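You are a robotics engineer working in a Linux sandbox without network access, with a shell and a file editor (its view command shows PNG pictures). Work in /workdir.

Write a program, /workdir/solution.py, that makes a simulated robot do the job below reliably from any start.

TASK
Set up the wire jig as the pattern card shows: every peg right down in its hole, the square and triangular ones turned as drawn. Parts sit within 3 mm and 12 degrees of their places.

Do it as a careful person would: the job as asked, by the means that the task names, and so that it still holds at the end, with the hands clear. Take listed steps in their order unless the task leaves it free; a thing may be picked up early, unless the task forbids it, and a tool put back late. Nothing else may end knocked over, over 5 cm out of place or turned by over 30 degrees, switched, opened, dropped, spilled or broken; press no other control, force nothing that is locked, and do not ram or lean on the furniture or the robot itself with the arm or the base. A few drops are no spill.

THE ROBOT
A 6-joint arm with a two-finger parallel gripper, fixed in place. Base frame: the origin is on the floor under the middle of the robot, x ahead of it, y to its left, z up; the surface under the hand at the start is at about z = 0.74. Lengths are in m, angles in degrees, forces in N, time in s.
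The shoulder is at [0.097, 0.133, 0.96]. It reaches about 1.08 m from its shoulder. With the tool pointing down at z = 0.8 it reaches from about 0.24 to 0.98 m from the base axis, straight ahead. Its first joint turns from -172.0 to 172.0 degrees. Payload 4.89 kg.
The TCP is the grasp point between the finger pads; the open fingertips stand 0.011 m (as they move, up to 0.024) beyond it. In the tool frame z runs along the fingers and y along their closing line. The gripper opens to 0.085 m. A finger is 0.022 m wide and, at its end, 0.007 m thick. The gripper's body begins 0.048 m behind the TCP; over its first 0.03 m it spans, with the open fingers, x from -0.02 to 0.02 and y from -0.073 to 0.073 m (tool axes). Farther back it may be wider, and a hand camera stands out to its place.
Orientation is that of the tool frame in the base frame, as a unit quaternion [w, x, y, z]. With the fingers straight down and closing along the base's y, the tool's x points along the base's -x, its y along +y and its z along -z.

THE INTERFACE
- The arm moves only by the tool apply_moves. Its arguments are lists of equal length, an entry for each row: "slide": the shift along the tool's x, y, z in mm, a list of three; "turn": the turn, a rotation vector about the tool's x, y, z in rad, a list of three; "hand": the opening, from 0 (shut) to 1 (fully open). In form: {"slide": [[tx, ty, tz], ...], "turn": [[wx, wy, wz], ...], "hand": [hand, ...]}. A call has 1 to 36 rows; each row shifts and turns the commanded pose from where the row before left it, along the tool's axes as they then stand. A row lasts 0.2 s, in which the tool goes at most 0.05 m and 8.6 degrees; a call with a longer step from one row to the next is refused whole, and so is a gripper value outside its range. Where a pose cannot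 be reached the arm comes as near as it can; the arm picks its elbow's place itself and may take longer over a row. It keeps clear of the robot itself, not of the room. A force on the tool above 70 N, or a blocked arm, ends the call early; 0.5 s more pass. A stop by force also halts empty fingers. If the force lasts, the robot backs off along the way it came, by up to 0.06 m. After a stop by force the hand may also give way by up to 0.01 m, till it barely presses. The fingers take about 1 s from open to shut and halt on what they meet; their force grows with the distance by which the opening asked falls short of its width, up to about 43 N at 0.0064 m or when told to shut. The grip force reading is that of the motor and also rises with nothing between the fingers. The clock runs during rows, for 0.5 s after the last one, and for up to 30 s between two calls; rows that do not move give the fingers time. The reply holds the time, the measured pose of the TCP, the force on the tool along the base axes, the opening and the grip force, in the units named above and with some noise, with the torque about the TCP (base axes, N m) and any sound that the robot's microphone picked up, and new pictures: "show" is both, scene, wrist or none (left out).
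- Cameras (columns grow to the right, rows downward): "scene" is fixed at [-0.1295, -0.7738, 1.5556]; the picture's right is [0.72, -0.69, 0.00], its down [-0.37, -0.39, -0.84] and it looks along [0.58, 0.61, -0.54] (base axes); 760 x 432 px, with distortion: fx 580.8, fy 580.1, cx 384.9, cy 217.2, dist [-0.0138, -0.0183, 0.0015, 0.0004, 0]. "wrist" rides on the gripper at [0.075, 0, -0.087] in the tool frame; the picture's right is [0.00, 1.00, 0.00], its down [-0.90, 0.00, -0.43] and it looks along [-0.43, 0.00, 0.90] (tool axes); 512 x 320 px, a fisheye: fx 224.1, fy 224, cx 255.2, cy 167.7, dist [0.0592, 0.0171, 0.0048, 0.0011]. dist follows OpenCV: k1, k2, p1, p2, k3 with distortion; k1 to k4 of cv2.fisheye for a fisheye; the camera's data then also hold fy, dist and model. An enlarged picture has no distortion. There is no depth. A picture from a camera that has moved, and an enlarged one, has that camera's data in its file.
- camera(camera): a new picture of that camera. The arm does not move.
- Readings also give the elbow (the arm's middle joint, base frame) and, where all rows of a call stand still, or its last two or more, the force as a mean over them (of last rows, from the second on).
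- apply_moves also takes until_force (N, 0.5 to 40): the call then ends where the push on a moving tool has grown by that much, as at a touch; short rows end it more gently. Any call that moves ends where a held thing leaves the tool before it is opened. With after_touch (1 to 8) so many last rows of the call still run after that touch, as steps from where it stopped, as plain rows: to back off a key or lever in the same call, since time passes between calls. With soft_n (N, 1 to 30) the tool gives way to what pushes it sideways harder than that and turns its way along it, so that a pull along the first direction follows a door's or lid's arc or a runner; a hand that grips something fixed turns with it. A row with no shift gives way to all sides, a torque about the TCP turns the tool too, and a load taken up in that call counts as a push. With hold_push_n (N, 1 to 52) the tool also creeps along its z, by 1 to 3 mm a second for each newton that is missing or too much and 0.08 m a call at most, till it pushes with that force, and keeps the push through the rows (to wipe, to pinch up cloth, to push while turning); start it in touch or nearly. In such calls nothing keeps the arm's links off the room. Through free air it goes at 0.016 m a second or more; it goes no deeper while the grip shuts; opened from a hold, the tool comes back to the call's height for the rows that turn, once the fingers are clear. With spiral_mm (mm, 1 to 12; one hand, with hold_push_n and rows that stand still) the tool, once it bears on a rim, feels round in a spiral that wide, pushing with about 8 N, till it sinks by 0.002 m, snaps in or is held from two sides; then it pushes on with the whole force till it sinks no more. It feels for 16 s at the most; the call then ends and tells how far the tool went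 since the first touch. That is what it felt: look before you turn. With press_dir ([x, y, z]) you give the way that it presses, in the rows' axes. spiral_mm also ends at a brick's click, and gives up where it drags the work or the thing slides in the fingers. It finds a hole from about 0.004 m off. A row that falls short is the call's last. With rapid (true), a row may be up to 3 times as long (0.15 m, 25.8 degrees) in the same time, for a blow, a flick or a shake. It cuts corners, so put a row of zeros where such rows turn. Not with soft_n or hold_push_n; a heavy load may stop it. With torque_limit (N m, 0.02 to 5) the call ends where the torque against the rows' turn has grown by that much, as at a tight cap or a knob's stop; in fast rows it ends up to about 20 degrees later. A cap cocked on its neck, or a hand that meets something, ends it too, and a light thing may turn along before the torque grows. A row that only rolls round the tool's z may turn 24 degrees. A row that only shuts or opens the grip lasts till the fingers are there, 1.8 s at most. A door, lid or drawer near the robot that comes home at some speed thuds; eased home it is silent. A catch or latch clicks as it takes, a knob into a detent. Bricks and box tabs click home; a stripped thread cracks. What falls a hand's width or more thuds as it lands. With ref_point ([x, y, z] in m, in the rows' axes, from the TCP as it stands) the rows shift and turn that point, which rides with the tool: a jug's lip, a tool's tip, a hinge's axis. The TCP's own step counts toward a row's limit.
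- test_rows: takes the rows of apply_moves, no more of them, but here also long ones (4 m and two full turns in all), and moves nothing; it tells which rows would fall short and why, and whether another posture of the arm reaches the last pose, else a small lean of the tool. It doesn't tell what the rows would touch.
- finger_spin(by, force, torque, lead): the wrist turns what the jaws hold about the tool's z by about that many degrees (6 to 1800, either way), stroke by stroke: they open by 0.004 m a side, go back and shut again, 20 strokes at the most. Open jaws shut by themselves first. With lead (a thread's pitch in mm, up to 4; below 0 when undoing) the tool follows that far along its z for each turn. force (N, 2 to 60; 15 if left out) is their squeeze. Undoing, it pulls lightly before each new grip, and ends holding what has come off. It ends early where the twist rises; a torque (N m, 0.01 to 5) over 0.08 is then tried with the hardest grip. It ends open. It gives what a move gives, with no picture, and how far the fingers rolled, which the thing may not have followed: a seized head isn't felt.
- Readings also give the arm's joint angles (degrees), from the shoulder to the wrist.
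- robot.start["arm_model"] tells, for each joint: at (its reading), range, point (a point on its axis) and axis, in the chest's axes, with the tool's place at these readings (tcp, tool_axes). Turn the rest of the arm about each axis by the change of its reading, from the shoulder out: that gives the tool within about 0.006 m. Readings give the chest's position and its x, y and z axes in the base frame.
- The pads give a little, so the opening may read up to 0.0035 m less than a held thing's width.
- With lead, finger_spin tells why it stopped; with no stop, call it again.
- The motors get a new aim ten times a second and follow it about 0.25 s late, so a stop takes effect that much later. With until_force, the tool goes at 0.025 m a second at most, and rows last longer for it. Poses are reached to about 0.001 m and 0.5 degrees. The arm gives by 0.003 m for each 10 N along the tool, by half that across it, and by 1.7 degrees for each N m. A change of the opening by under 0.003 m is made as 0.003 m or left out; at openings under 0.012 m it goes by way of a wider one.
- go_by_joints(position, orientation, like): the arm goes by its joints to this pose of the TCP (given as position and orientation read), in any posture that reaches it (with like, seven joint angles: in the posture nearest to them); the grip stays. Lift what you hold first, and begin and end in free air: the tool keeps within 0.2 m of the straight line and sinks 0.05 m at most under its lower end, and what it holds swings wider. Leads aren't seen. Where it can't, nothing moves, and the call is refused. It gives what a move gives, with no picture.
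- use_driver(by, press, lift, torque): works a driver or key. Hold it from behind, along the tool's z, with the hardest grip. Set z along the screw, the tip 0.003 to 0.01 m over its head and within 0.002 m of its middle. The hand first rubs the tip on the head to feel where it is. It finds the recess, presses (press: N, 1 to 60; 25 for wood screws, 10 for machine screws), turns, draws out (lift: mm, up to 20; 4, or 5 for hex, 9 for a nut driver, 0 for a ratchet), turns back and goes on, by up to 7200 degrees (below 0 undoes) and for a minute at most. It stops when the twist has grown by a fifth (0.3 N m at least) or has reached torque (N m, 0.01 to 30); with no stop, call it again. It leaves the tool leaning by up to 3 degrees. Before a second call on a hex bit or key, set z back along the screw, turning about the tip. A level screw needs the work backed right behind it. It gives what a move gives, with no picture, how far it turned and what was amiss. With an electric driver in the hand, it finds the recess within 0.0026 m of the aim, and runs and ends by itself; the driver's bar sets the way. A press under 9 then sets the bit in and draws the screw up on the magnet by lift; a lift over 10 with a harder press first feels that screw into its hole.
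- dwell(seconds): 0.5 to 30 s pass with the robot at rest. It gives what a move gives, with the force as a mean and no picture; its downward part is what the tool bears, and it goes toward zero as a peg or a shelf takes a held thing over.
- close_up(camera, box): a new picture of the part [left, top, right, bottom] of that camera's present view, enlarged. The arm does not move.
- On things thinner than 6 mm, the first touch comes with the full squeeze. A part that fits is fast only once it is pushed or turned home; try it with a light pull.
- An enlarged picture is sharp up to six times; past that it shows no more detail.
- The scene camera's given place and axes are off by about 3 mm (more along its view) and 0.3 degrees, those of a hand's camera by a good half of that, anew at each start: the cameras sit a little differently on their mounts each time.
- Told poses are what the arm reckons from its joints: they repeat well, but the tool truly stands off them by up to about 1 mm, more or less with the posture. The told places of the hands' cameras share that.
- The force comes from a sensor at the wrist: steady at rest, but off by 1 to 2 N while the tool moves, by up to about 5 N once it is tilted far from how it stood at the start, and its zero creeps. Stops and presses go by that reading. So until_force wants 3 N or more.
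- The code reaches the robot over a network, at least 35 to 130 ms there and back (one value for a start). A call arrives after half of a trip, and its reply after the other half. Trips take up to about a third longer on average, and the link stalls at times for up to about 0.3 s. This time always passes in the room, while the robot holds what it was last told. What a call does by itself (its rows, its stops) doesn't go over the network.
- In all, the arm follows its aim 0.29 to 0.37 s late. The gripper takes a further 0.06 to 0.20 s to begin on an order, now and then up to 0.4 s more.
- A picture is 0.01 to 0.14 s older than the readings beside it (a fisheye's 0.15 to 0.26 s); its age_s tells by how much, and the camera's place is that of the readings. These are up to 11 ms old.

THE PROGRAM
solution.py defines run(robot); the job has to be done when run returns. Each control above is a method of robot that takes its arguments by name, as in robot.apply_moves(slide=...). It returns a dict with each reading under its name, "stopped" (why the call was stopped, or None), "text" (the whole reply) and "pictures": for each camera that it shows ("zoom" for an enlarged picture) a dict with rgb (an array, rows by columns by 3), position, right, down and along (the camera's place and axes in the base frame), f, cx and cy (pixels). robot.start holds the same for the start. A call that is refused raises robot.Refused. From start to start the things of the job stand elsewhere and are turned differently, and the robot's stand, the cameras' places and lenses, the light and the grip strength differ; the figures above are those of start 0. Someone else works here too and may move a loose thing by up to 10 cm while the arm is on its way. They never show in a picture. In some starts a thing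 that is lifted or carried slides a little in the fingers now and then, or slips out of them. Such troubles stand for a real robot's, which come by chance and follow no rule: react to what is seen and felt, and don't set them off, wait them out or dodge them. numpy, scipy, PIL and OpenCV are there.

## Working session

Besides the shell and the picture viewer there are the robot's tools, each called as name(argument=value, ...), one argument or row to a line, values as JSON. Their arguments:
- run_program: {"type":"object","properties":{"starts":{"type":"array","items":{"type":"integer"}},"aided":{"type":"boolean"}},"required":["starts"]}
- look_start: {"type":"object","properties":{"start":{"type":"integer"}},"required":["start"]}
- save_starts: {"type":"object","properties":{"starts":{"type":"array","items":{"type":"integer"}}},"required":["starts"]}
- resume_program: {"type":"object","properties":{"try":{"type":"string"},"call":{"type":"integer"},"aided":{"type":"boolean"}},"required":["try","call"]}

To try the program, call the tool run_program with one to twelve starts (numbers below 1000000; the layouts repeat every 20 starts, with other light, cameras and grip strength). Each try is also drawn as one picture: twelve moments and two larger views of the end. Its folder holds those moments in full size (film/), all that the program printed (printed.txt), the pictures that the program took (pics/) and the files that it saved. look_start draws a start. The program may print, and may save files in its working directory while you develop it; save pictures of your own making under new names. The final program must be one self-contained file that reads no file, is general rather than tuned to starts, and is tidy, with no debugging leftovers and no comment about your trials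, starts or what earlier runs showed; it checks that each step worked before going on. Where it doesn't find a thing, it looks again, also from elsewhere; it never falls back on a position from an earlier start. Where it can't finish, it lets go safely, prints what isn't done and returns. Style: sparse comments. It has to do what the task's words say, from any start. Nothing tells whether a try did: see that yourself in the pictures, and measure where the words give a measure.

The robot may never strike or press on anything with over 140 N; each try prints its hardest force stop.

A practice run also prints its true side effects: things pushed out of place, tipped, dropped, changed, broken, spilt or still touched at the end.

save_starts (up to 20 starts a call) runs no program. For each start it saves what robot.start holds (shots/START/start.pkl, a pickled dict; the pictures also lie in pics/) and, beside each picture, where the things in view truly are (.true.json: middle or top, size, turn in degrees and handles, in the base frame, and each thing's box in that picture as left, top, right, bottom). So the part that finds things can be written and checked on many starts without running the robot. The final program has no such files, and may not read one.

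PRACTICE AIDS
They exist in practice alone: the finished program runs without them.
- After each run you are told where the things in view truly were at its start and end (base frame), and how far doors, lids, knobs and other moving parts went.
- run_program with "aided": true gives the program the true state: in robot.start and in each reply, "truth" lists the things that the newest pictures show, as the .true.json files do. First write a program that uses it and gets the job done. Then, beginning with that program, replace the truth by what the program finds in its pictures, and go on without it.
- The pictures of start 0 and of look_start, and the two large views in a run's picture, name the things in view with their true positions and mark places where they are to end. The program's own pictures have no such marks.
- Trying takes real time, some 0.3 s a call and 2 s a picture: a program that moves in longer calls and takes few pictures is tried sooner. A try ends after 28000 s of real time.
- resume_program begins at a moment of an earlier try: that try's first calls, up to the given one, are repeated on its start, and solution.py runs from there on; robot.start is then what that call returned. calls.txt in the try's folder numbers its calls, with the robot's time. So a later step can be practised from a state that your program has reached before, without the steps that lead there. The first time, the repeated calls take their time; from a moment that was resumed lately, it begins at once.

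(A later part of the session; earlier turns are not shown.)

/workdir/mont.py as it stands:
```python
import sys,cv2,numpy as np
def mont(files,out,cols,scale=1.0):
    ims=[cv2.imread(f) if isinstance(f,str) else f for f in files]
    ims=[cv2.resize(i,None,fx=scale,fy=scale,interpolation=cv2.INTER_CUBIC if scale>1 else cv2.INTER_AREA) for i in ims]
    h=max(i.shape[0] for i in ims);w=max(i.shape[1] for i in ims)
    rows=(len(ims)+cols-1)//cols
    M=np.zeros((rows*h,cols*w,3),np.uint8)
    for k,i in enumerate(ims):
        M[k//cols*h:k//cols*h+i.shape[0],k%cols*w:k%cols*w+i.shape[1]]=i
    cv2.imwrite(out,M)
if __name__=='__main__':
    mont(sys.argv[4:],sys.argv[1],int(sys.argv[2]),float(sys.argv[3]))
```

View /workdir/v/s0.png

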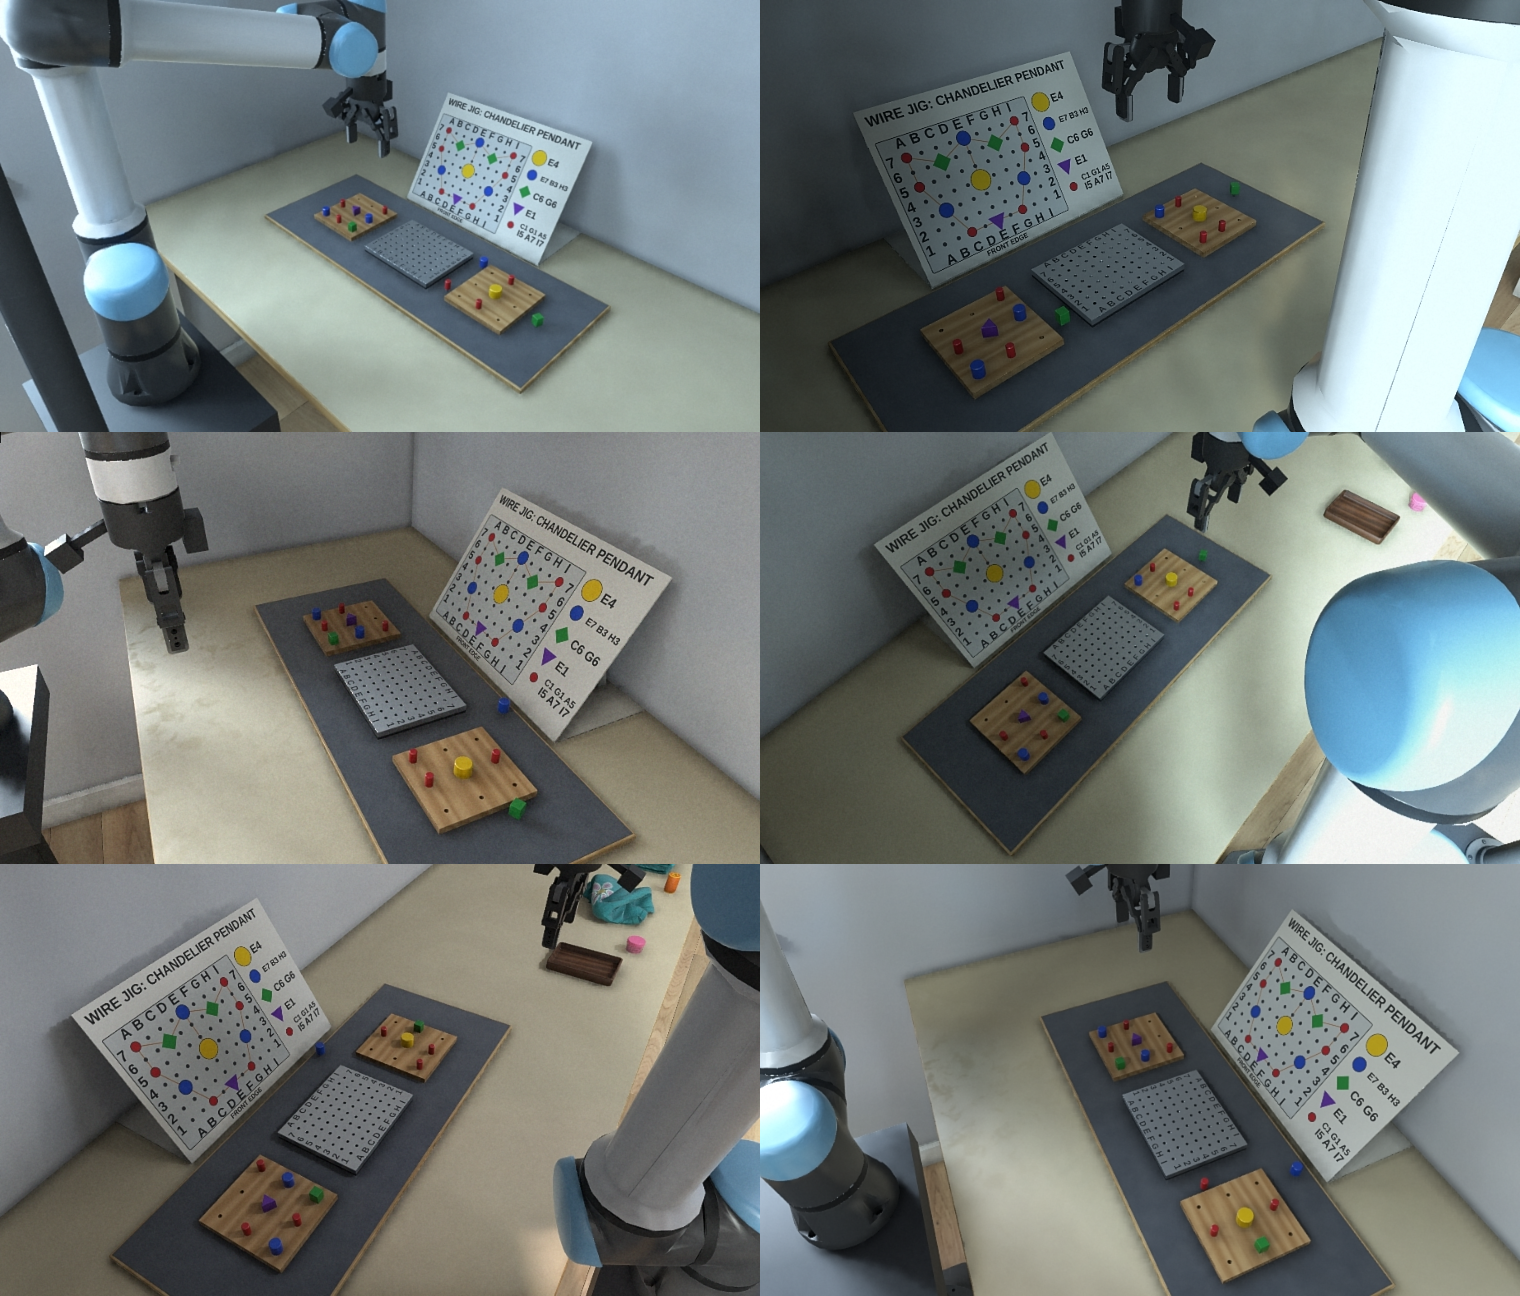

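View /workdir/v/w0.png

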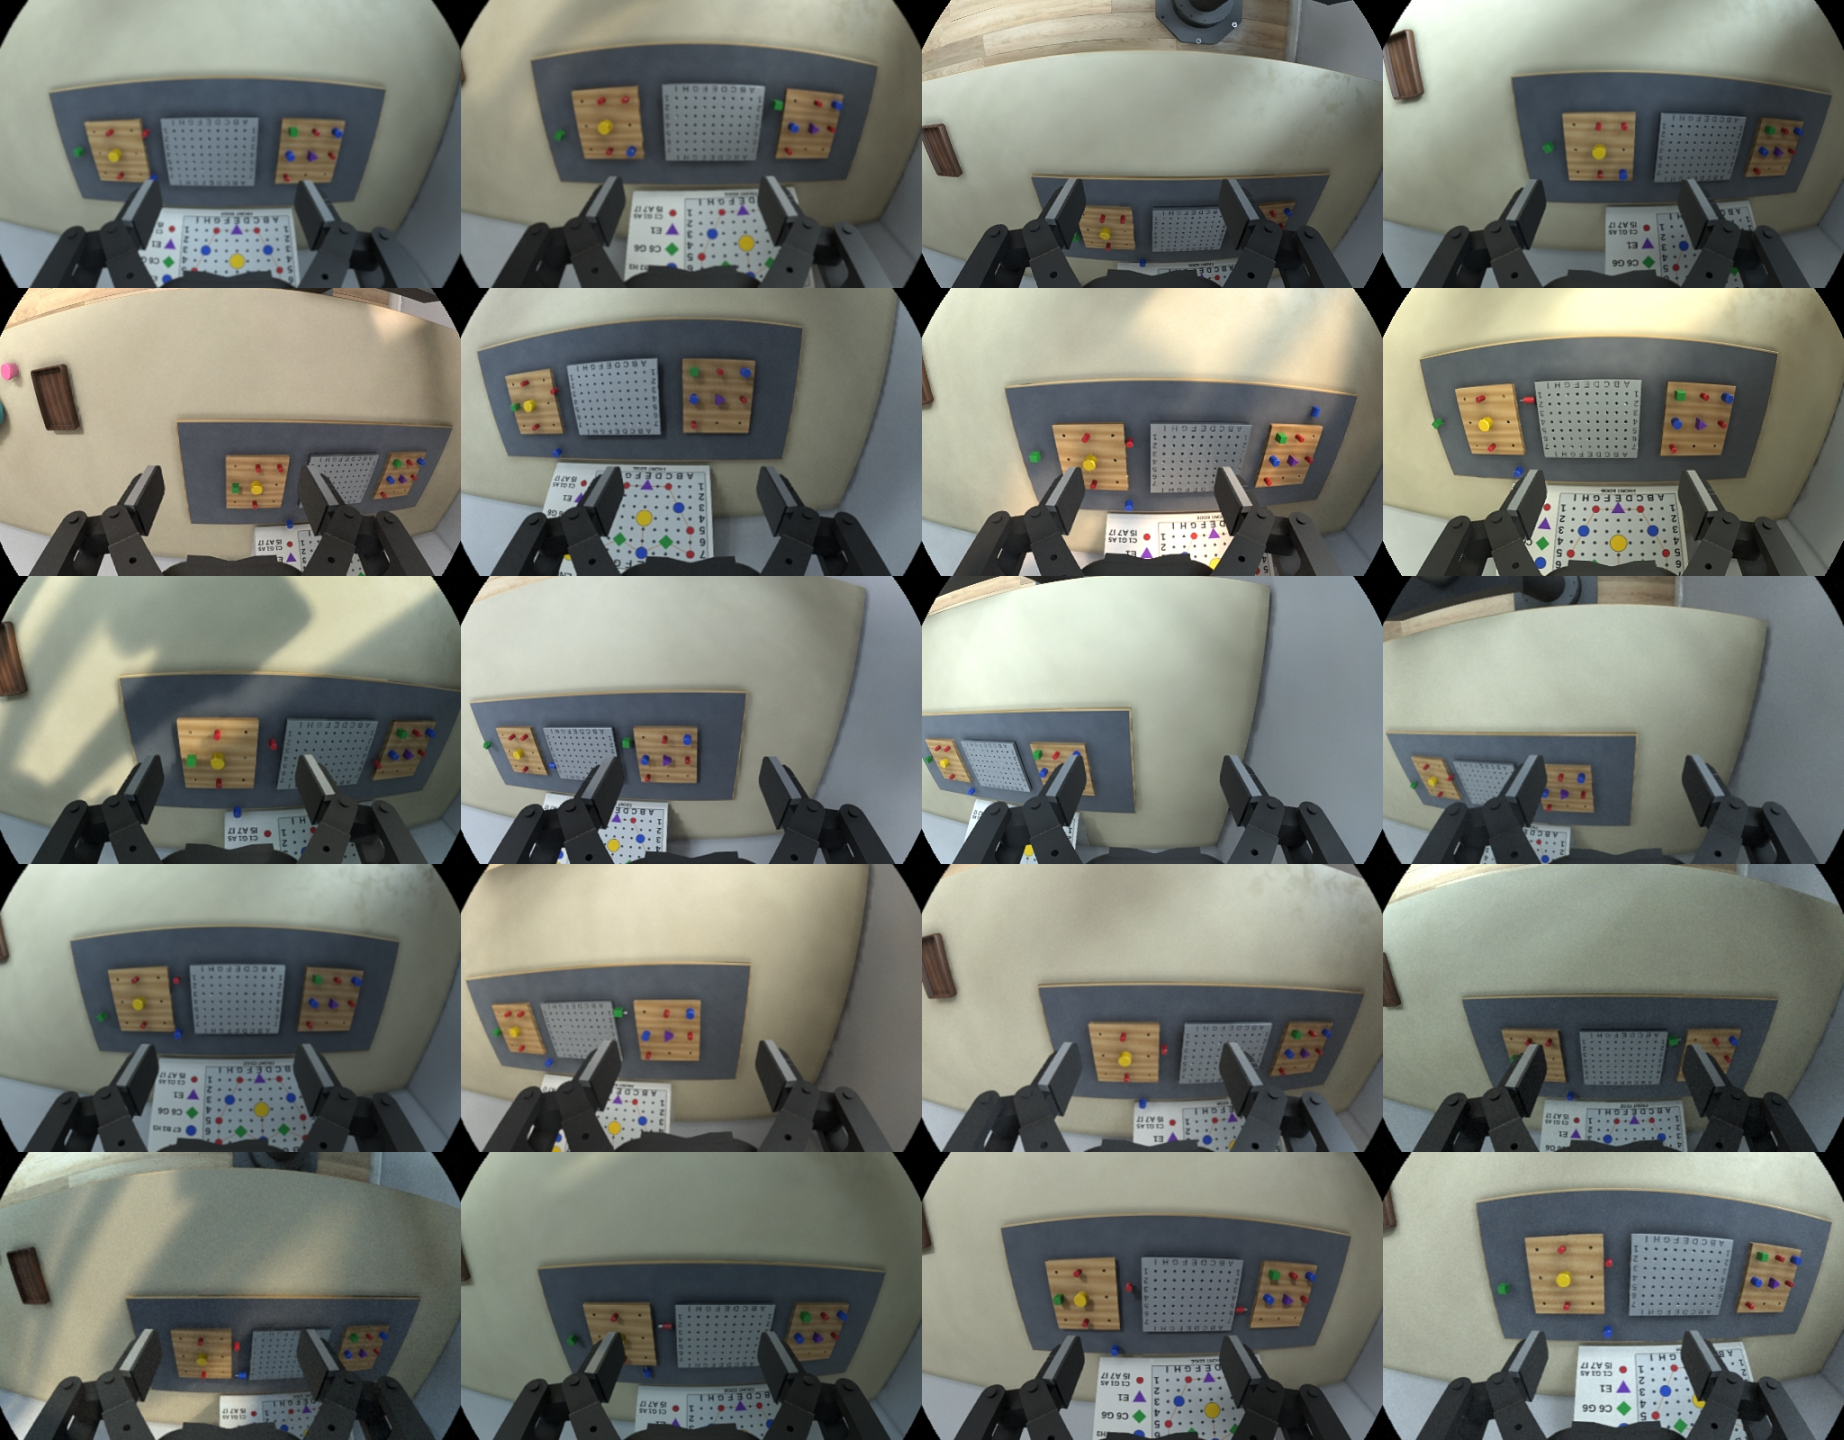

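```bash
cd /workdir; python3 - <<'E'
import json,pickle
for s in range(20):
    w=json.load(open(f'shots/{s}/pics/000_wrist.true.json'))['things']
    d=pickle.load(open(f'shots/{s}/start.pkl','rb'))
    print(s,d['position'],d['orientation'],d['pictures']['scene']['position'],d['joint angles'], d['chest position'])
    for x in w:
        if not x['name'].endswith('peg') or x['centre'][2]<0.7685 or x['tilt']: print('     ',{k:v for k,v in x.items() if k!='box'})
E
python3 mont.py v/s1.png 2 1 shots/{6,7,9,13,15,16}/pics/000_scene.png
python3 mont.py v/s2.png 2 1 shots/{8,10,11,12,14,17,18,19}/pics/000_scene.png
```

```text
0 [0.5612, 0.0006, 1.0611] [0.002, 0.002, 1.0, 0.003] [-0.1295 -0.7738  1.5556] [-15.6, -0.1, 0.0, 102.2, 102.2, 89.7, -15.4] [0.0001, 0.0, 0.9601]
      {'name': 'medium round peg', 'centre': [0.74, -0.179, 0.767], 'size': [0.018, 0.018, 0.03], 'yaw': -117.0, 'tilt': 0, 'foot_top_z': [0.752, 0.781]}
      {'name': 'square peg', 'centre': [0.668, -0.368, 0.767], 'size': [0.023, 0.023, 0.03], 'yaw': -153.0, 'tilt': 0, 'foot_top_z': [0.752, 0.781]}
      {'name': 'small round peg', 'centre': [0.624, -0.174, 0.767], 'size': [0.012, 0.012, 0.03], 'yaw': 47.0, 'tilt': 0, 'foot_top_z': [0.752, 0.781]}
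      {'name': 'steel peg plate', 'centre': [0.675, -0.04, 0.76], 'size': [0.196, 0.16, 0.016], 'yaw': -90.0, 'tilt': 0, 'foot_top_z': [0.752, 0.768]}
      {'name': 'grey project board', 'centre': [0.675, -0.04, 0.752], 'size': [0.8, 0.32, 0.024], 'yaw': -90.0, 'tilt': 0, 'foot_top_z': [0.74, 0.764]}
      {'name': 'pattern card', 'centre': [0.947, -0.04, 0.873], 'size': [0.42, 0.193, 0.265], 'yaw': -90.0, 'tilt': 0, 'foot_top_z': [0.74, 1.005]}
1 [0.5737, -0.0843, 1.0597] [0.0, 0.0, 1.0, 0.0] [0.0397 0.4264 1.3697] [-24.3, 2.7, 0.0, 99.5, 102.2, 90.0, -24.3] [-0.0, 0.0, 0.9599]
      {'name': 'square peg', 'centre': [0.579, 0.086, 0.767], 'size': [0.023, 0.023, 0.03], 'yaw': 41.0, 'tilt': 0, 'foot_top_z': [0.752, 0.781]}
      {'name': 'square peg', 'centre': [0.641, -0.38, 0.767], 'size': [0.023, 0.023, 0.03], 'yaw': 7.0, 'tilt': 0, 'foot_top_z': [0.752, 0.781]}
      {'name': 'steel peg plate', 'centre': [0.625, -0.04, 0.76], 'size': [0.196, 0.16, 0.016], 'yaw': -90.0, 'tilt': 0, 'foot_top_z': [0.752, 0.768]}
      {'name': 'grey project board', 'centre': [0.625, -0.04, 0.752], 'size': [0.8, 0.32, 0.024], 'yaw': -90.0, 'tilt': 0, 'foot_top_z': [0.74, 0.764]}
      {'name': 'pattern card', 'centre': [0.9, -0.018, 0.873], 'size': [0.42, 0.193, 0.265], 'yaw': -89.0, 'tilt': 0, 'foot_top_z': [0.74, 1.005]}
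2 [0.3929, -0.2402, 1.0362] [0.0, -0.001, 1.0, 0.0] [ 0.3936 -0.8211  1.3686] [-54.9, -12.5, 0.0, 116.7, 104.2, 90.0, -55.0] [-0.0, 0.0001, 0.9599]
      {'name': 'medium round peg', 'centre': [0.858, -0.267, 0.767], 'size': [0.018, 0.018, 0.03], 'yaw': 81.0, 'tilt': 0, 'foot_top_z': [0.752, 0.781]}
      {'name': 'square peg', 'centre': [0.754, -0.451, 0.767], 'size': [0.023, 0.023, 0.03], 'yaw': 72.0, 'tilt': 0, 'foot_top_z': [0.752, 0.781]}
      {'name': 'steel peg plate', 'centre': [0.725, -0.14, 0.76], 'size': [0.196, 0.16, 0.016], 'yaw': -90.0, 'tilt': 0, 'foot_top_z': [0.752, 0.768]}
3 [0.5711, -0.2837, 1.0569] [0.0, -0.002, 1.0, -0.001] [0.2634 0.2579 1.6042] [-42.2, 11.5, 0.0, 90.0, 101.5, 90.1, -42.4] [0.0001, -0.0, 0.9602]
      {'name': 'square peg', 'centre': [0.666, -0.417, 0.767], 'size': [0.023, 0.023, 0.03], 'yaw': 158.0, 'tilt': 0, 'foot_top_z': [0.752, 0.781]}
      {'name': 'steel peg plate', 'centre': [0.675, -0.09, 0.76], 'size': [0.196, 0.16, 0.016], 'yaw': -90.0, 'tilt': 0, 'foot_top_z': [0.752, 0.768]}
      {'name': 'grey project board', 'centre': [0.675, -0.09, 0.752], 'size': [0.8, 0.32, 0.024], 'yaw': -90.0, 'tilt': 0, 'foot_top_z': [0.74, 0.764]}
4 [0.3944, -0.3226, 1.0589] [0.0, 0.0, 1.0, 0.0] [0.2396 0.4775 1.4842] [-60.8, -5.2, 0.0, 107.3, 102.1, 90.0, -60.8] [-0.0001, 0.0001, 0.96]
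      {'name': 'medium round peg', 'centre': [0.765, -0.154, 0.767], 'size': [0.018, 0.018, 0.03], 'yaw': 57.0, 'tilt': 0, 'foot_top_z': [0.752, 0.781]}
5 [0.6003, 0.1226, 1.078] [0.0, -0.001, 1.0, 0.0] [ 0.3257 -0.5461  1.5417] [-1.2, 6.8, 0.0, 92.2, 99.1, 90.0, -1.2] [-0.0001, 0.0001, 0.9599]
      {'name': 'medium round peg', 'centre': [0.753, -0.217, 0.767], 'size': [0.018, 0.018, 0.03], 'yaw': -134.0, 'tilt': 0, 'foot_top_z': [0.752, 0.781]}
      {'name': 'small round peg', 'centre': [0.596, -0.179, 0.767], 'size': [0.012, 0.012, 0.03], 'yaw': 75.0, 'tilt': 0, 'foot_top_z': [0.752, 0.781]}
      {'name': 'steel peg plate', 'centre': [0.625, -0.04, 0.76], 'size': [0.196, 0.16, 0.016], 'yaw': -90.0, 'tilt': 0, 'foot_top_z': [0.752, 0.768]}
      {'name': 'grey project board', 'centre': [0.625, -0.04, 0.752], 'size': [0.8, 0.32, 0.024], 'yaw': -90.0, 'tilt': 0, 'foot_top_z': [0.74, 0.764]}
      {'name': 'pattern card', 'centre': [0.897, -0.04, 0.873], 'size': [0.42, 0.193, 0.265], 'yaw': -90.0, 'tilt': 0, 'foot_top_z': [0.74, 1.005]}
6 [0.5405, -0.1374, 1.0181] [0.0, -0.001, 1.0, 0.0] [0.3784 0.4853 1.5282] [-31.6, 1.3, 0.0, 107.3, 108.6, 90.0, -31.6] [0.0001, -0.0, 0.96]
      {'name': 'medium round peg', 'centre': [0.792, -0.188, 0.767], 'size': [0.018, 0.018, 0.03], 'yaw': -156.0, 'tilt': 0, 'foot_top_z': [0.752, 0.781]}
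      {'name': 'medium round peg', 'centre': [0.567, 0.217, 0.761], 'size': [0.018, 0.018, 0.03], 'yaw': -91.0, 'tilt': 90, 'foot_top_z': [0.75, 0.771]}
      {'name': 'square peg', 'centre': [0.666, -0.385, 0.767], 'size': [0.023, 0.023, 0.03], 'yaw': -49.0, 'tilt': 0, 'foot_top_z': [0.752, 0.781]}
      {'name': 'small round peg', 'centre': [0.631, -0.177, 0.767], 'size': [0.012, 0.012, 0.03], 'yaw': -15.0, 'tilt': 0, 'foot_top_z': [0.752, 0.781]}
      {'name': 'steel peg plate', 'centre': [0.675, -0.04, 0.76], 'size': [0.196, 0.16, 0.016], 'yaw': -90.0, 'tilt': 0, 'foot_top_z': [0.752, 0.768]}
      {'name': 'grey project board', 'centre': [0.675, -0.04, 0.752], 'size': [0.8, 0.32, 0.024], 'yaw': -90.0, 'tilt': 0, 'foot_top_z': [0.74, 0.764]}
7 [0.5678, 0.007, 1.0409] [0.0, 0.0, 1.0, 0.0] [0.1207 0.3907 1.4903] [-14.5, 1.5, 0.0, 103.6, 105.1, 90.0, -14.5] [0.0, -0.0001, 0.9601]
      {'name': 'medium round peg', 'centre': [0.744, -0.209, 0.767], 'size': [0.018, 0.018, 0.03], 'yaw': 16.0, 'tilt': 0, 'foot_top_z': [0.752, 0.781]}
      {'name': 'square peg', 'centre': [0.621, -0.406, 0.767], 'size': [0.023, 0.023, 0.03], 'yaw': 75.0, 'tilt': 0, 'foot_top_z': [0.752, 0.781]}
      {'name': 'small round peg', 'centre': [0.582, -0.162, 0.758], 'size': [0.012, 0.012, 0.03], 'yaw': -2.0, 'tilt': 90, 'foot_top_z': [0.75, 0.766]}
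      {'name': 'steel peg plate', 'centre': [0.625, -0.04, 0.76], 'size': [0.196, 0.16, 0.016], 'yaw': -90.0, 'tilt': 0, 'foot_top_z': [0.752, 0.768]}
      {'name': 'grey project board', 'centre': [0.625, -0.04, 0.752], 'size': [0.8, 0.32, 0.024], 'yaw': -90.0, 'tilt': 0, 'foot_top_z': [0.74, 0.764]}
      {'name': 'pattern card', 'centre': [0.897, -0.04, 0.873], 'size': [0.42, 0.193, 0.265], 'yaw': -90.0, 'tilt': 0, 'foot_top_z': [0.74, 1.005]}
8 [0.4828, -0.2393, 0.9933] [-0.001, 0.001, 1.0, 0.0] [0.0347 0.4579 1.8557] [-45.5, 0.7, 0.0, 111.8, 112.3, 90.0, -45.5] [-0.0002, -0.0001, 0.96]
      {'name': 'medium round peg', 'centre': [0.772, -0.221, 0.767], 'size': [0.018, 0.018, 0.03], 'yaw': 57.0, 'tilt': 0, 'foot_top_z': [0.752, 0.781]}
      {'name': 'small round peg', 'centre': [0.591, -0.161, 0.767], 'size': [0.012, 0.012, 0.03], 'yaw': -35.0, 'tilt': 0, 'foot_top_z': [0.752, 0.781]}
      {'name': 'small round peg', 'centre': [0.65, 0.094, 0.767], 'size': [0.012, 0.012, 0.03], 'yaw': 168.0, 'tilt': 0, 'foot_top_z': [0.752, 0.781]}
      {'name': 'steel peg plate', 'centre': [0.625, -0.04, 0.76], 'size': [0.196, 0.16, 0.016], 'yaw': -90.0, 'tilt': 0, 'foot_top_z': [0.752, 0.768]}
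      {'name': 'grey project board', 'centre': [0.625, -0.04, 0.752], 'size': [0.8, 0.32, 0.024], 'yaw': -90.0, 'tilt': 0, 'foot_top_z': [0.74, 0.764]}
9 [0.5284, 0.1874, 1.0758] [0.0, -0.001, 1.0, -0.001] [ 0.1661 -0.968   1.6497] [6.4, 0.1, 0.0, 99.8, 99.8, 90.1, 6.3] [-0.0001, -0.0001, 0.96]
      {'name': 'medium round peg', 'centre': [0.767, -0.207, 0.761], 'size': [0.018, 0.018, 0.03], 'yaw': 1.0, 'tilt': 90, 'foot_top_z': [0.748, 0.773]}
      {'name': 'square peg', 'centre': [0.68, 0.041, 0.767], 'size': [0.023, 0.023, 0.03], 'yaw': -140.0, 'tilt': 0, 'foot_top_z': [0.752, 0.781]}
      {'name': 'square peg', 'centre': [0.703, -0.448, 0.767], 'size': [0.023, 0.023, 0.03], 'yaw': -172.0, 'tilt': 0, 'foot_top_z': [0.752, 0.781]}
10 [0.3947, 0.4034, 1.0551] [0.0, 0.0, 1.0, 0.0] [-0.0515 -0.7503  1.6924] [35.5, 3.4, 0.0, 99.5, 102.8, 90.0, 35.5] [0.0001, -0.0001, 0.9599]
      {'name': 'medium round peg', 'centre': [0.737, -0.199, 0.767], 'size': [0.018, 0.018, 0.03], 'yaw': -3.0, 'tilt': 0, 'foot_top_z': [0.752, 0.781]}
      {'name': 'square peg', 'centre': [0.621, -0.355, 0.767], 'size': [0.023, 0.023, 0.03], 'yaw': 124.0, 'tilt': 0, 'foot_top_z': [0.752, 0.781]}
11 [0.3357, 0.3053, 1.0548] [0.0, 0.0, 1.0, 0.0] [ 0.0149 -0.9202  1.618 ] [28.9, -13.0, 0.0, 114.3, 101.4, 90.0, 28.9] [-0.0001, -0.0, 0.96]
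      {'name': 'medium round peg', 'centre': [0.775, -0.232, 0.767], 'size': [0.018, 0.018, 0.03], 'yaw': -149.0, 'tilt': 0, 'foot_top_z': [0.752, 0.781]}
      {'name': 'square peg', 'centre': [0.662, -0.387, 0.767], 'size': [0.023, 0.023, 0.03], 'yaw': -176.0, 'tilt': 0, 'foot_top_z': [0.752, 0.781]}
      {'name': 'small round peg', 'centre': [0.604, -0.174, 0.767], 'size': [0.012, 0.012, 0.03], 'yaw': -90.0, 'tilt': 0, 'foot_top_z': [0.752, 0.781]}
12 [0.5882, -0.1586, 1.086] [-0.001, -0.001, 1.0, 0.0] [ 0.3683 -0.7239  1.5307] [-30.8, 6.3, 0.0, 91.6, 97.9, 90.0, -30.8] [0.0002, 0.0, 0.96]
      {'name': 'medium round peg', 'centre': [0.754, -0.278, 0.767], 'size': [0.018, 0.018, 0.03], 'yaw': 135.0, 'tilt': 0, 'foot_top_z': [0.752, 0.781]}
      {'name': 'square peg', 'centre': [0.71, -0.474, 0.767], 'size': [0.023, 0.023, 0.03], 'yaw': -20.0, 'tilt': 0, 'foot_top_z': [0.752, 0.781]}
      {'name': 'small round peg', 'centre': [0.624, -0.266, 0.767], 'size': [0.012, 0.012, 0.03], 'yaw': 32.0, 'tilt': 0, 'foot_top_z': [0.752, 0.781]}
      {'name': 'steel peg plate', 'centre': [0.675, -0.14, 0.76], 'size': [0.196, 0.16, 0.016], 'yaw': -90.0, 'tilt': 0, 'foot_top_z': [0.752, 0.768]}
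      {'name': 'grey project board', 'centre': [0.675, -0.14, 0.752], 'size': [0.8, 0.32, 0.024], 'yaw': -90.0, 'tilt': 0, 'foot_top_z': [0.74, 0.764]}
      {'name': 'pattern card', 'centre': [0.947, -0.14, 0.873], 'size': [0.42, 0.193, 0.265], 'yaw': -90.0, 'tilt': 0, 'foot_top_z': [0.74, 1.005]}
13 [0.4606, 0.2287, 1.0715] [0.0, -0.001, 1.0, 0.0] [ 0.1238 -0.4952  1.499 ] [12.9, -6.0, 0.0, 106.1, 100.1, 90.0, 12.8] [0.0, 0.0, 0.96]
      {'name': 'medium round peg', 'centre': [0.726, -0.177, 0.767], 'size': [0.018, 0.018, 0.03], 'yaw': -139.0, 'tilt': 0, 'foot_top_z': [0.752, 0.781]}
      {'name': 'square peg', 'centre': [0.574, 0.074, 0.76], 'size': [0.023, 0.023, 0.03], 'yaw': 174.0, 'tilt': 90, 'foot_top_z': [0.744, 0.776]}
      {'name': 'square peg', 'centre': [0.631, -0.345, 0.767], 'size': [0.023, 0.023, 0.03], 'yaw': 116.0, 'tilt': 0, 'foot_top_z': [0.752, 0.781]}
      {'name': 'steel peg plate', 'centre': [0.625, -0.04, 0.76], 'size': [0.196, 0.16, 0.016], 'yaw': -90.0, 'tilt': 0, 'foot_top_z': [0.752, 0.768]}
14 [0.4792, -0.1537, 1.031] [0.0, -0.001, 1.0, 0.0] [0.3308 0.4246 1.5965] [-37.6, -6.8, 0.0, 113.0, 106.1, 90.0, -37.6] [0.0002, 0.0001, 0.9599]
      {'name': 'medium round peg', 'centre': [0.825, -0.176, 0.767], 'size': [0.018, 0.018, 0.03], 'yaw': 15.0, 'tilt': 0, 'foot_top_z': [0.752, 0.781]}
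      {'name': 'square peg', 'centre': [0.685, -0.33, 0.767], 'size': [0.023, 0.023, 0.03], 'yaw': -118.0, 'tilt': 0, 'foot_top_z': [0.752, 0.781]}
      {'name': 'small round peg', 'centre': [0.651, -0.127, 0.767], 'size': [0.012, 0.012, 0.03], 'yaw': 52.0, 'tilt': 0, 'foot_top_z': [0.752, 0.781]}
      {'name': 'steel peg plate', 'centre': [0.675, 0.01, 0.76], 'size': [0.196, 0.16, 0.016], 'yaw': -90.0, 'tilt': 0, 'foot_top_z': [0.752, 0.768]}
      {'name': 'grey project board', 'centre': [0.675, 0.01, 0.752], 'size': [0.8, 0.32, 0.024], 'yaw': -90.0, 'tilt': 0, 'foot_top_z': [0.74, 0.764]}
15 [0.4961, -0.1149, 1.0624] [0.0, 0.0, 1.0, 0.0] [0.5197 0.4218 1.5593] [-32.0, -7.3, 0.0, 108.6, 101.4, 90.0, -32.0] [0.0001, -0.0, 0.96]
      {'name': 'medium round peg', 'centre': [0.849, -0.231, 0.767], 'size': [0.018, 0.018, 0.03], 'yaw': 158.0, 'tilt': 0, 'foot_top_z': [0.752, 0.781]}
      {'name': 'square peg', 'centre': [0.673, 0.03, 0.76], 'size': [0.023, 0.023, 0.03], 'yaw': 11.0, 'tilt': 90, 'foot_top_z': [0.744, 0.776]}
      {'name': 'steel peg plate', 'centre': [0.725, -0.09, 0.76], 'size': [0.196, 0.16, 0.016], 'yaw': -90.0, 'tilt': 0, 'foot_top_z': [0.752, 0.768]}
      {'name': 'grey project board', 'centre': [0.725, -0.09, 0.752], 'size': [0.8, 0.32, 0.024], 'yaw': -90.0, 'tilt': 0, 'foot_top_z': [0.74, 0.764]}
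16 [0.4113, -0.242, 1.0682] [0.0, -0.001, 1.0, 0.0] [0.0931 0.4031 1.3469] [-52.9, -11.0, 0.0, 110.8, 99.8, 90.0, -52.9] [-0.0001, -0.0, 0.96]
      {'name': 'medium round peg', 'centre': [0.745, -0.212, 0.761], 'size': [0.018, 0.018, 0.03], 'yaw': 179.0, 'tilt': 90, 'foot_top_z': [0.75, 0.771]}
      {'name': 'square peg', 'centre': [0.675, -0.438, 0.767], 'size': [0.023, 0.023, 0.03], 'yaw': -55.0, 'tilt': 0, 'foot_top_z': [0.752, 0.781]}
      {'name': 'small round peg', 'centre': [0.636, -0.225, 0.767], 'size': [0.012, 0.012, 0.03], 'yaw': 67.0, 'tilt': 0, 'foot_top_z': [0.752, 0.781]}
      {'name': 'small round peg', 'centre': [0.698, 0.036, 0.767], 'size': [0.012, 0.012, 0.03], 'yaw': 106.0, 'tilt': 0, 'foot_top_z': [0.752, 0.781]}
      {'name': 'steel peg plate', 'centre': [0.675, -0.09, 0.76], 'size': [0.196, 0.16, 0.016], 'yaw': -90.0, 'tilt': 0, 'foot_top_z': [0.752, 0.768]}
      {'name': 'grey project board', 'centre': [0.675, -0.09, 0.752], 'size': [0.8, 0.32, 0.024], 'yaw': -90.0, 'tilt': 0, 'foot_top_z': [0.74, 0.764]}
17 [0.5044, -0.0587, 1.0214] [0.001, -0.001, 1.0, 0.0] [0.1756 0.5258 1.4052] [-25.0, -6.3, 0.0, 114.0, 107.8, 90.0, -25.0] [0.0001, 0.0, 0.9602]
      {'name': 'medium round peg', 'centre': [0.776, -0.163, 0.761], 'size': [0.018, 0.018, 0.03], 'yaw': -83.0, 'tilt': 90, 'foot_top_z': [0.748, 0.773]}
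      {'name': 'square peg', 'centre': [0.683, -0.329, 0.767], 'size': [0.023, 0.023, 0.03], 'yaw': 156.0, 'tilt': 0, 'foot_top_z': [0.752, 0.781]}
      {'name': 'small round peg', 'centre': [0.648, -0.112, 0.758], 'size': [0.012, 0.012, 0.03], 'yaw': 2.0, 'tilt': 90, 'foot_top_z': [0.751, 0.765]}
      {'name': 'steel peg plate', 'centre': [0.675, 0.01, 0.76], 'size': [0.196, 0.16, 0.016], 'yaw': -90.0, 'tilt': 0, 'foot_top_z': [0.752, 0.768]}
      {'name': 'grey project board', 'centre': [0.675, 0.01, 0.752], 'size': [0.8, 0.32, 0.024], 'yaw': -90.0, 'tilt': 0, 'foot_top_z': [0.74, 0.764]}
18 [0.5897, -0.1685, 1.0466] [0.001, 0.0, 1.0, 0.001] [0.3655 0.398  1.5438] [-31.7, 7.9, 0.0, 95.7, 103.7, 89.9, -31.6] [0.0, -0.0001, 0.9602]
      {'name': 'medium round peg', 'centre': [0.805, -0.253, 0.767], 'size': [0.018, 0.018, 0.03], 'yaw': -22.0, 'tilt': 0, 'foot_top_z': [0.752, 0.781]}
      {'name': 'small round peg', 'centre': [0.651, -0.212, 0.767], 'size': [0.012, 0.012, 0.03], 'yaw': 11.0, 'tilt': 0, 'foot_top_z': [0.752, 0.781]}
      {'name': 'small round peg', 'centre': [0.708, 0.028, 0.758], 'size': [0.012, 0.012, 0.03], 'yaw': 1.0, 'tilt': 90, 'foot_top_z': [0.75, 0.766]}
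      {'name': 'steel peg plate', 'centre': [0.675, -0.09, 0.76], 'size': [0.196, 0.16, 0.016], 'yaw': -90.0, 'tilt': 0, 'foot_top_z': [0.752, 0.768]}
      {'name': 'grey project board', 'centre': [0.675, -0.09, 0.752], 'size': [0.8, 0.32, 0.024], 'yaw': -90.0, 'tilt': 0, 'foot_top_z': [0.74, 0.764]}
      {'name': 'pattern card', 'centre': [0.947, -0.09, 0.873], 'size': [0.42, 0.193, 0.265], 'yaw': -90.0, 'tilt': 0, 'foot_top_z': [0.74, 1.005]}
19 [0.583, -0.1698, 1.0337] [0.0, 0.0, 1.0, 0.0] [0.1918 0.4739 1.4649] [-32.1, 7.5, 0.0, 98.1, 105.6, 90.0, -32.1] [0.0, 0.0001, 0.96]
      {'name': 'medium round peg', 'centre': [0.741, -0.181, 0.767], 'size': [0.018, 0.018, 0.03], 'yaw': 136.0, 'tilt': 0, 'foot_top_z': [0.752, 0.781]}
      {'name': 'square peg', 'centre': [0.643, -0.391, 0.767], 'size': [0.023, 0.023, 0.03], 'yaw': -138.0, 'tilt': 0, 'foot_top_z': [0.752, 0.781]}
      {'name': 'small round peg', 'centre': [0.596, -0.178, 0.767], 'size': [0.012, 0.012, 0.03], 'yaw': 147.0, 'tilt': 0, 'foot_top_z': [0.752, 0.781]}
      {'name': 'steel peg plate', 'centre': [0.625, -0.04, 0.76], 'size': [0.196, 0.16, 0.016], 'yaw': -90.0, 'tilt': 0, 'foot_top_z': [0.752, 0.768]}
      {'name': 'grey project board', 'centre': [0.625, -0.04, 0.752], 'size': [0.8, 0.32, 0.024], 'yaw': -90.0, 'tilt': 0, 'foot_top_z': [0.74, 0.764]}
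      {'name': 'pattern card', 'centre': [0.897, -0.04, 0.873], 'size': [0.42, 0.193, 0.265], 'yaw': -90.0, 'tilt': 0, 'foot_top_z': [0.74, 1.005]}
```

View /workdir/v/s1.png

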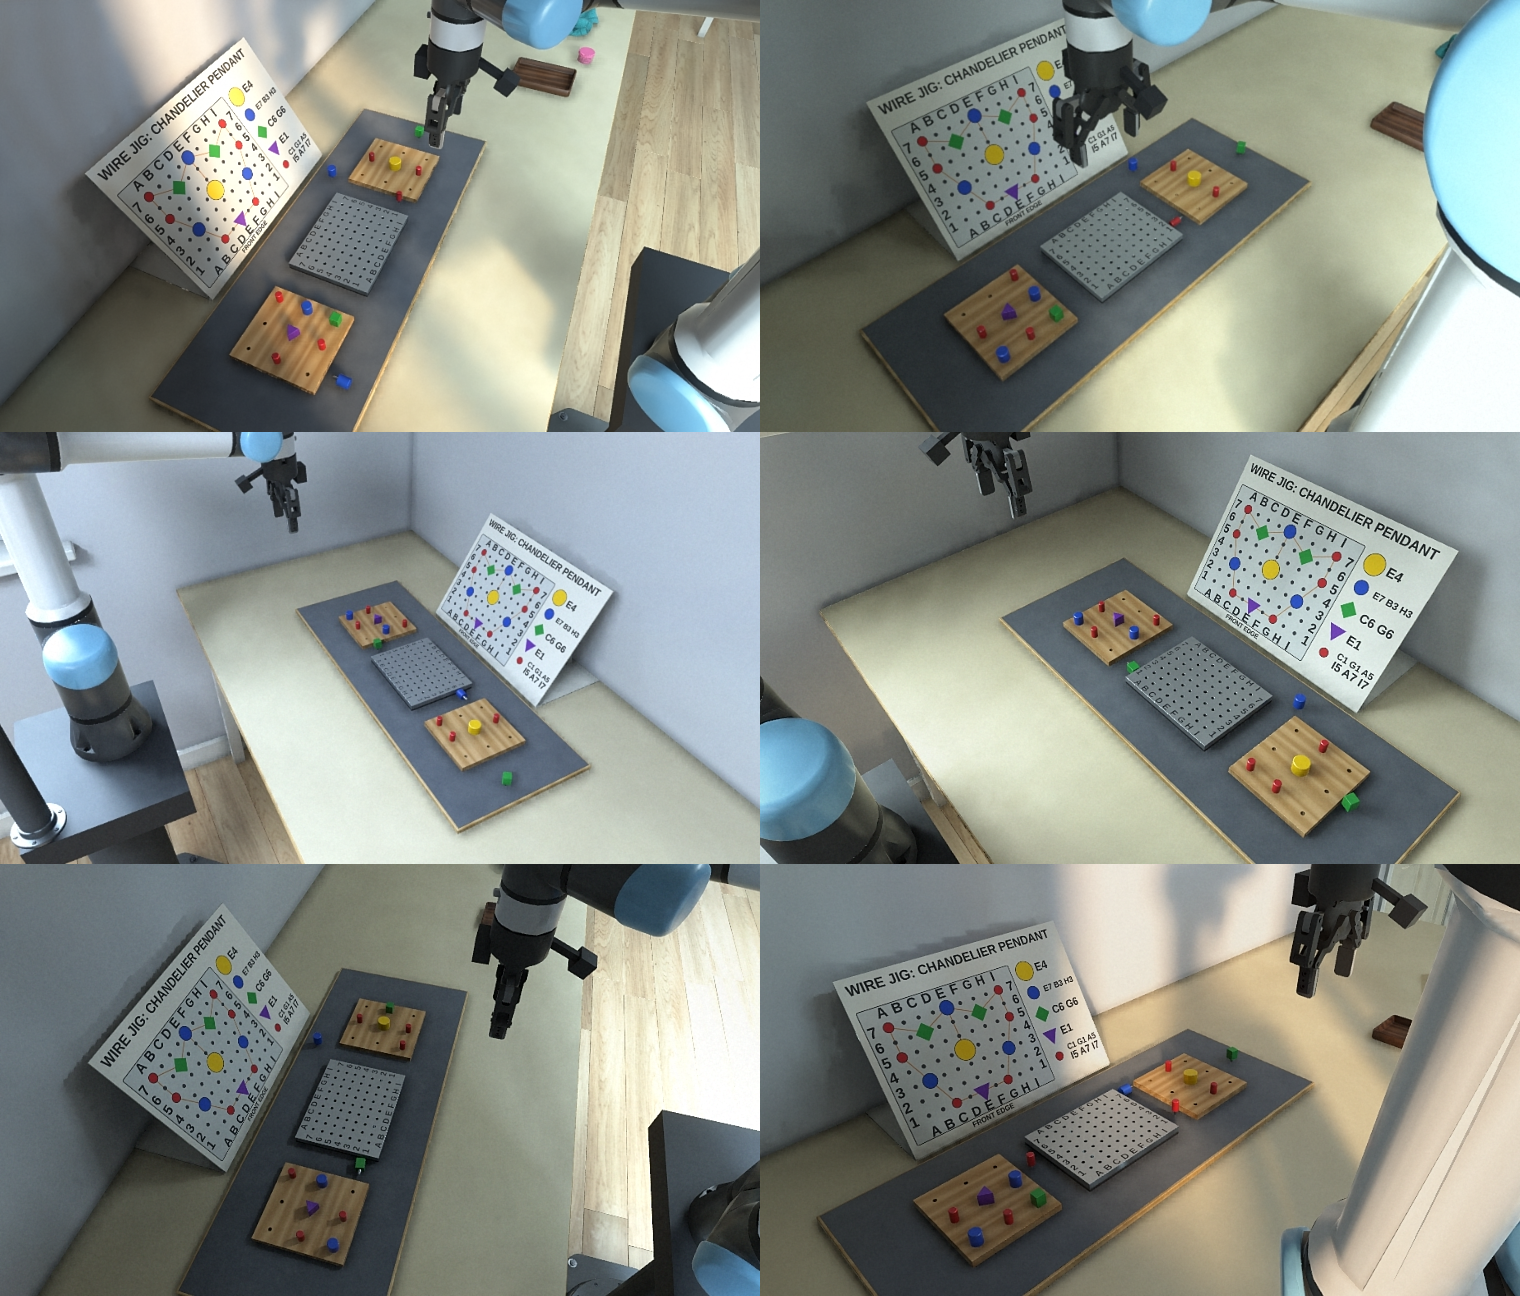

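View /workdir/v/s2.png

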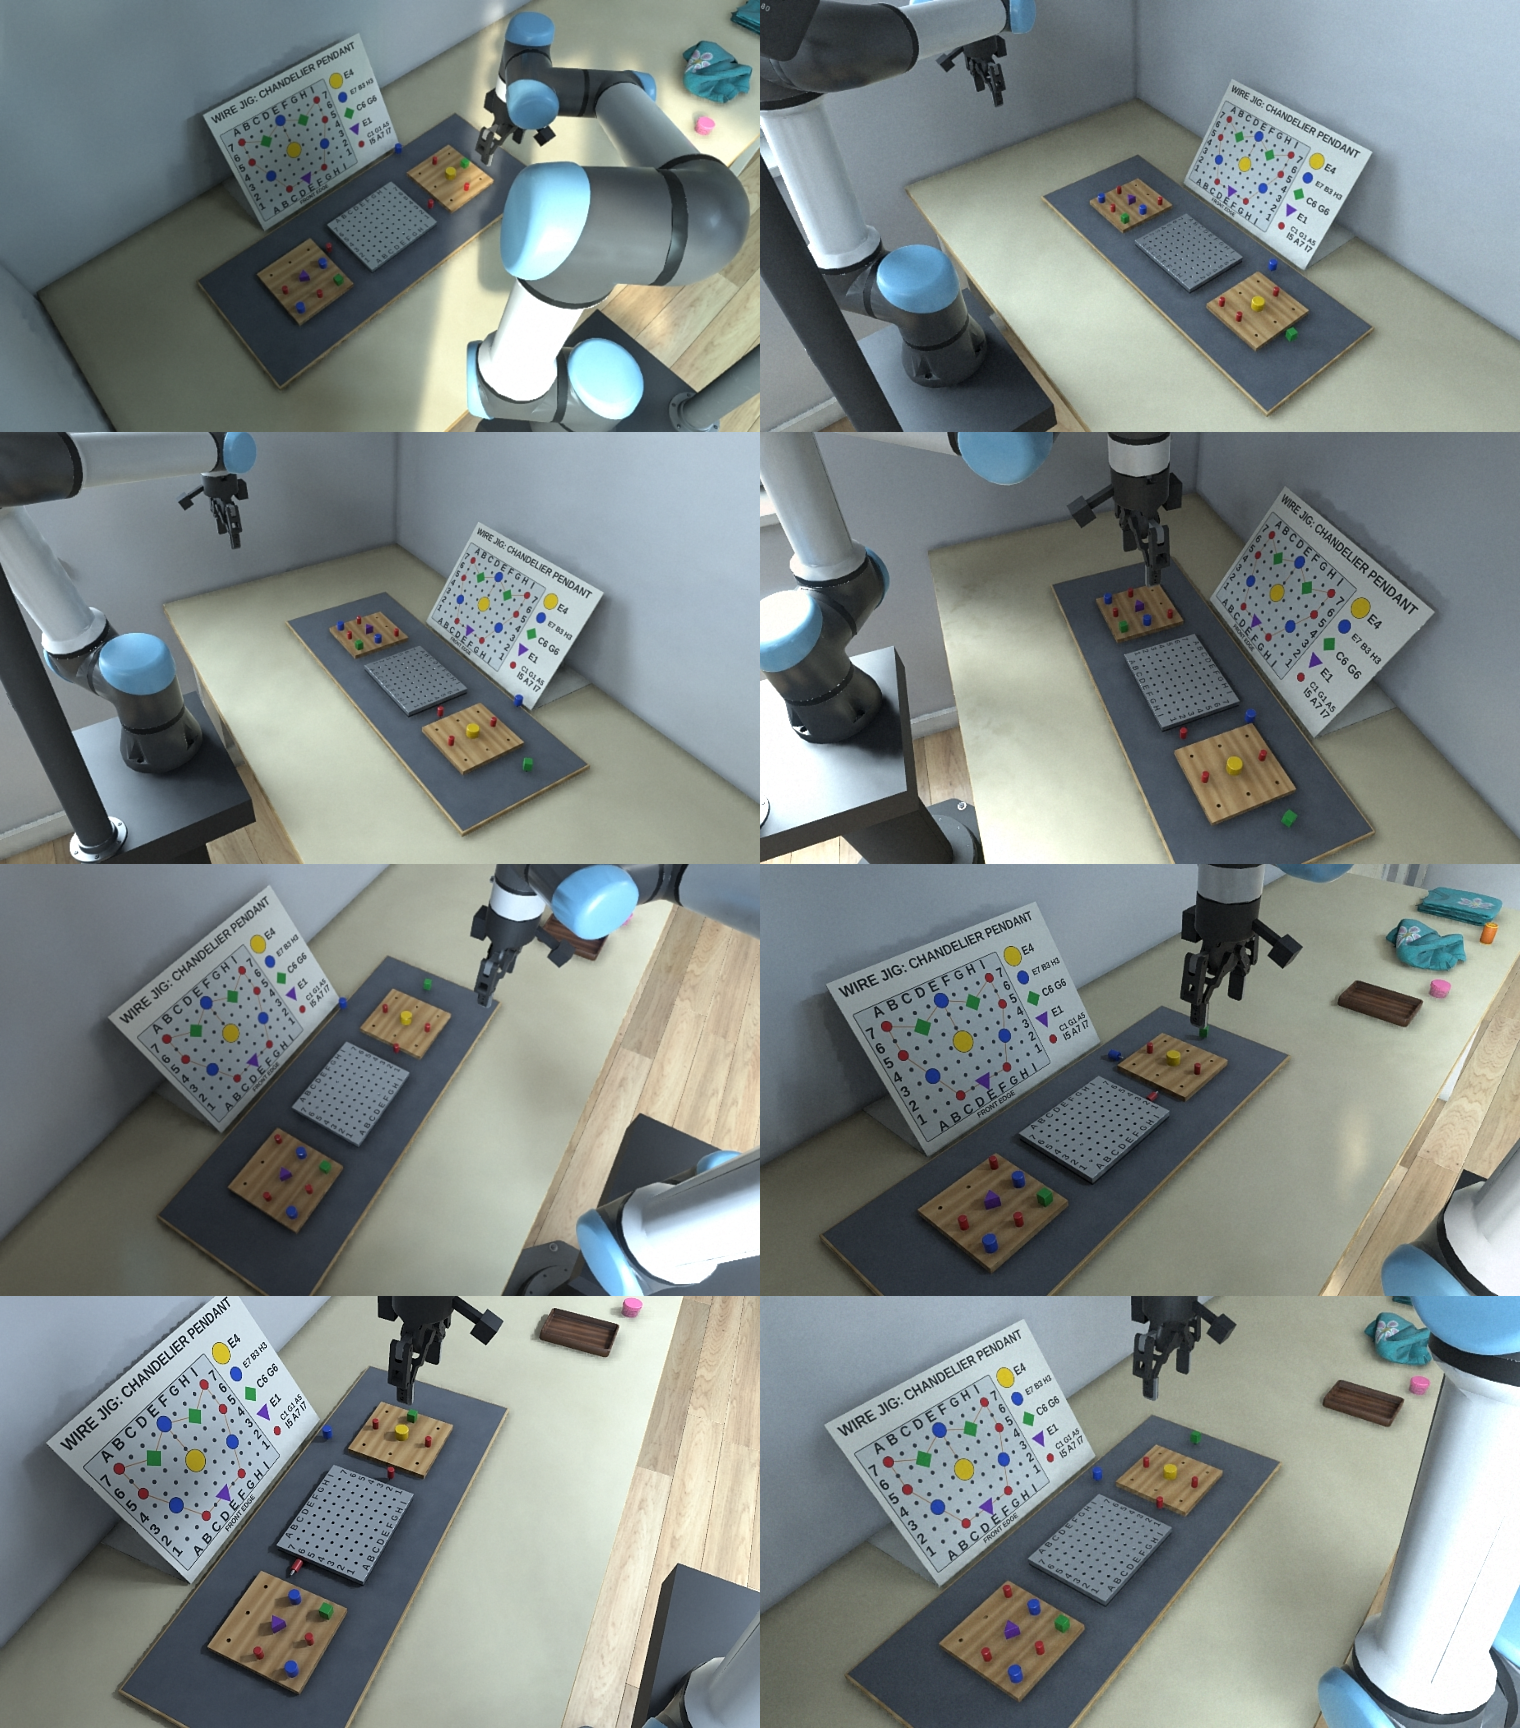

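```bash
cd /workdir; cat > base.py <<'E'
import numpy as np, cv2, pickle, time
from scipy.spatial.transform import Rotation as Rot
DOWN=np.array([[-1.,0,0],[0,1,0],[0,0,-1]])
def Rz(d): return Rot.from_euler('z',d,degrees=True).as_matrix()
def Ry(d): return Rot.from_euler('y',d,degrees=True).as_matrix()
class Arm:
    def __init__(s,robot):
        s.r=robot; s.take(robot.start); s.hand=min(1,robot.start['finger_gap']/0.085); s.log=[]
    def take(s,o):
        s.o=o; s.p=np.array(o['position']); q=o['orientation']; s.R=Rot.from_quat([q[1],q[2],q[3],q[0]]).as_matrix()
        return o
    def rows(s,p,R,step=0.045,ang=8.0):
        p=np.array(p,float)
        rv=Rot.from_matrix(s.R.T@R).as_rotvec()
        n=int(max(1,np.ceil(np.linalg.norm(p-s.p)/step),np.ceil(np.degrees(np.linalg.norm(rv))/ang)))
        sl=[];Rc=s.R
        for i in range(n):
            sl.append((Rc.T@(p-s.p)/n*1000).tolist()); Rc=Rc@Rot.from_rotvec(rv/n).as_matrix()
        return sl,[(rv/n).tolist()]*n
    def go(s,p,R=None,hand=None,step=0.045,still=1,**k):
        if R is None:R=s.R
        if hand is not None:s.hand=hand
        sl,tu=s.rows(p,R,step)
        sl+= [[0,0,0]]*still; tu=tu+[[0,0,0]]*still
        o=s.take(s.r.apply_moves(slide=sl,turn=tu,hand=[s.hand]*len(sl),**k))
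        print('go',np.round(p,4),'->',np.round((s.p-p)*1000,2),np.round(np.degrees(Rot.from_matrix(s.R@R.T).as_rotvec()),2),o['stopped'],o['ft_force'],o['finger_gap'],o['gripper_force'],o['time_s'])
        return o
    def keep(s,name,o):
        s.log.append((name,{k:v for k,v in o.items()},s.p.copy(),s.R.copy()))
    def save(s): pickle.dump(s.log,open('log.pkl','wb'))
E
cat base.py > solution.py; cat >> solution.py <<'E'
def run(robot):
    a=Arm(robot)
    T=robot.start['truth']
    print(type(T)); 
    T=T['things'] if isinstance(T,dict) else T
    pl=np.array([t for t in T if 'plate' in t['name']][0]['centre'])
    o=a.go([pl[0],pl[1],0.86],DOWN,show='both'); a.keep('plate',o); print(o['text'])
    o=robot.close_up(camera='wrist',box=[128,60,384,260]); a.keep('z',o); print(o['text']); print({k:(v if k!='rgb' else v.shape) for k,v in o['pictures']['zoom'].items()})
    o=robot.close_up(camera='wrist',box=[216,140,296,190]); a.keep('z',o); print({k:(v if k!='rgb' else v.shape) for k,v in o['pictures']['zoom'].items()})
    for t in T:
        if t['name'].endswith('peg') and (t['centre'][2]<0.7685 or 'tri' in t['name'] or 'large' in t['name']):
            c=t['centre']
            a.go([a.p[0],a.p[1],0.86],DOWN)
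            o=a.go([c[0],c[1],0.835],DOWN,show='wrist'); a.keep(t['name'],o)
            o=robot.close_up(camera='wrist',box=[196,128,316,208]); a.keep('z',o)
    o=a.go([pl[0]-0.02,pl[1],0.95],Ry(-35)@DOWN,show='both'); a.keep('card',o)
    o=robot.close_up(camera='wrist',box=[100,40,412,280]); a.keep('z',o)
    a.save()
E
```

```text
(no output)
```

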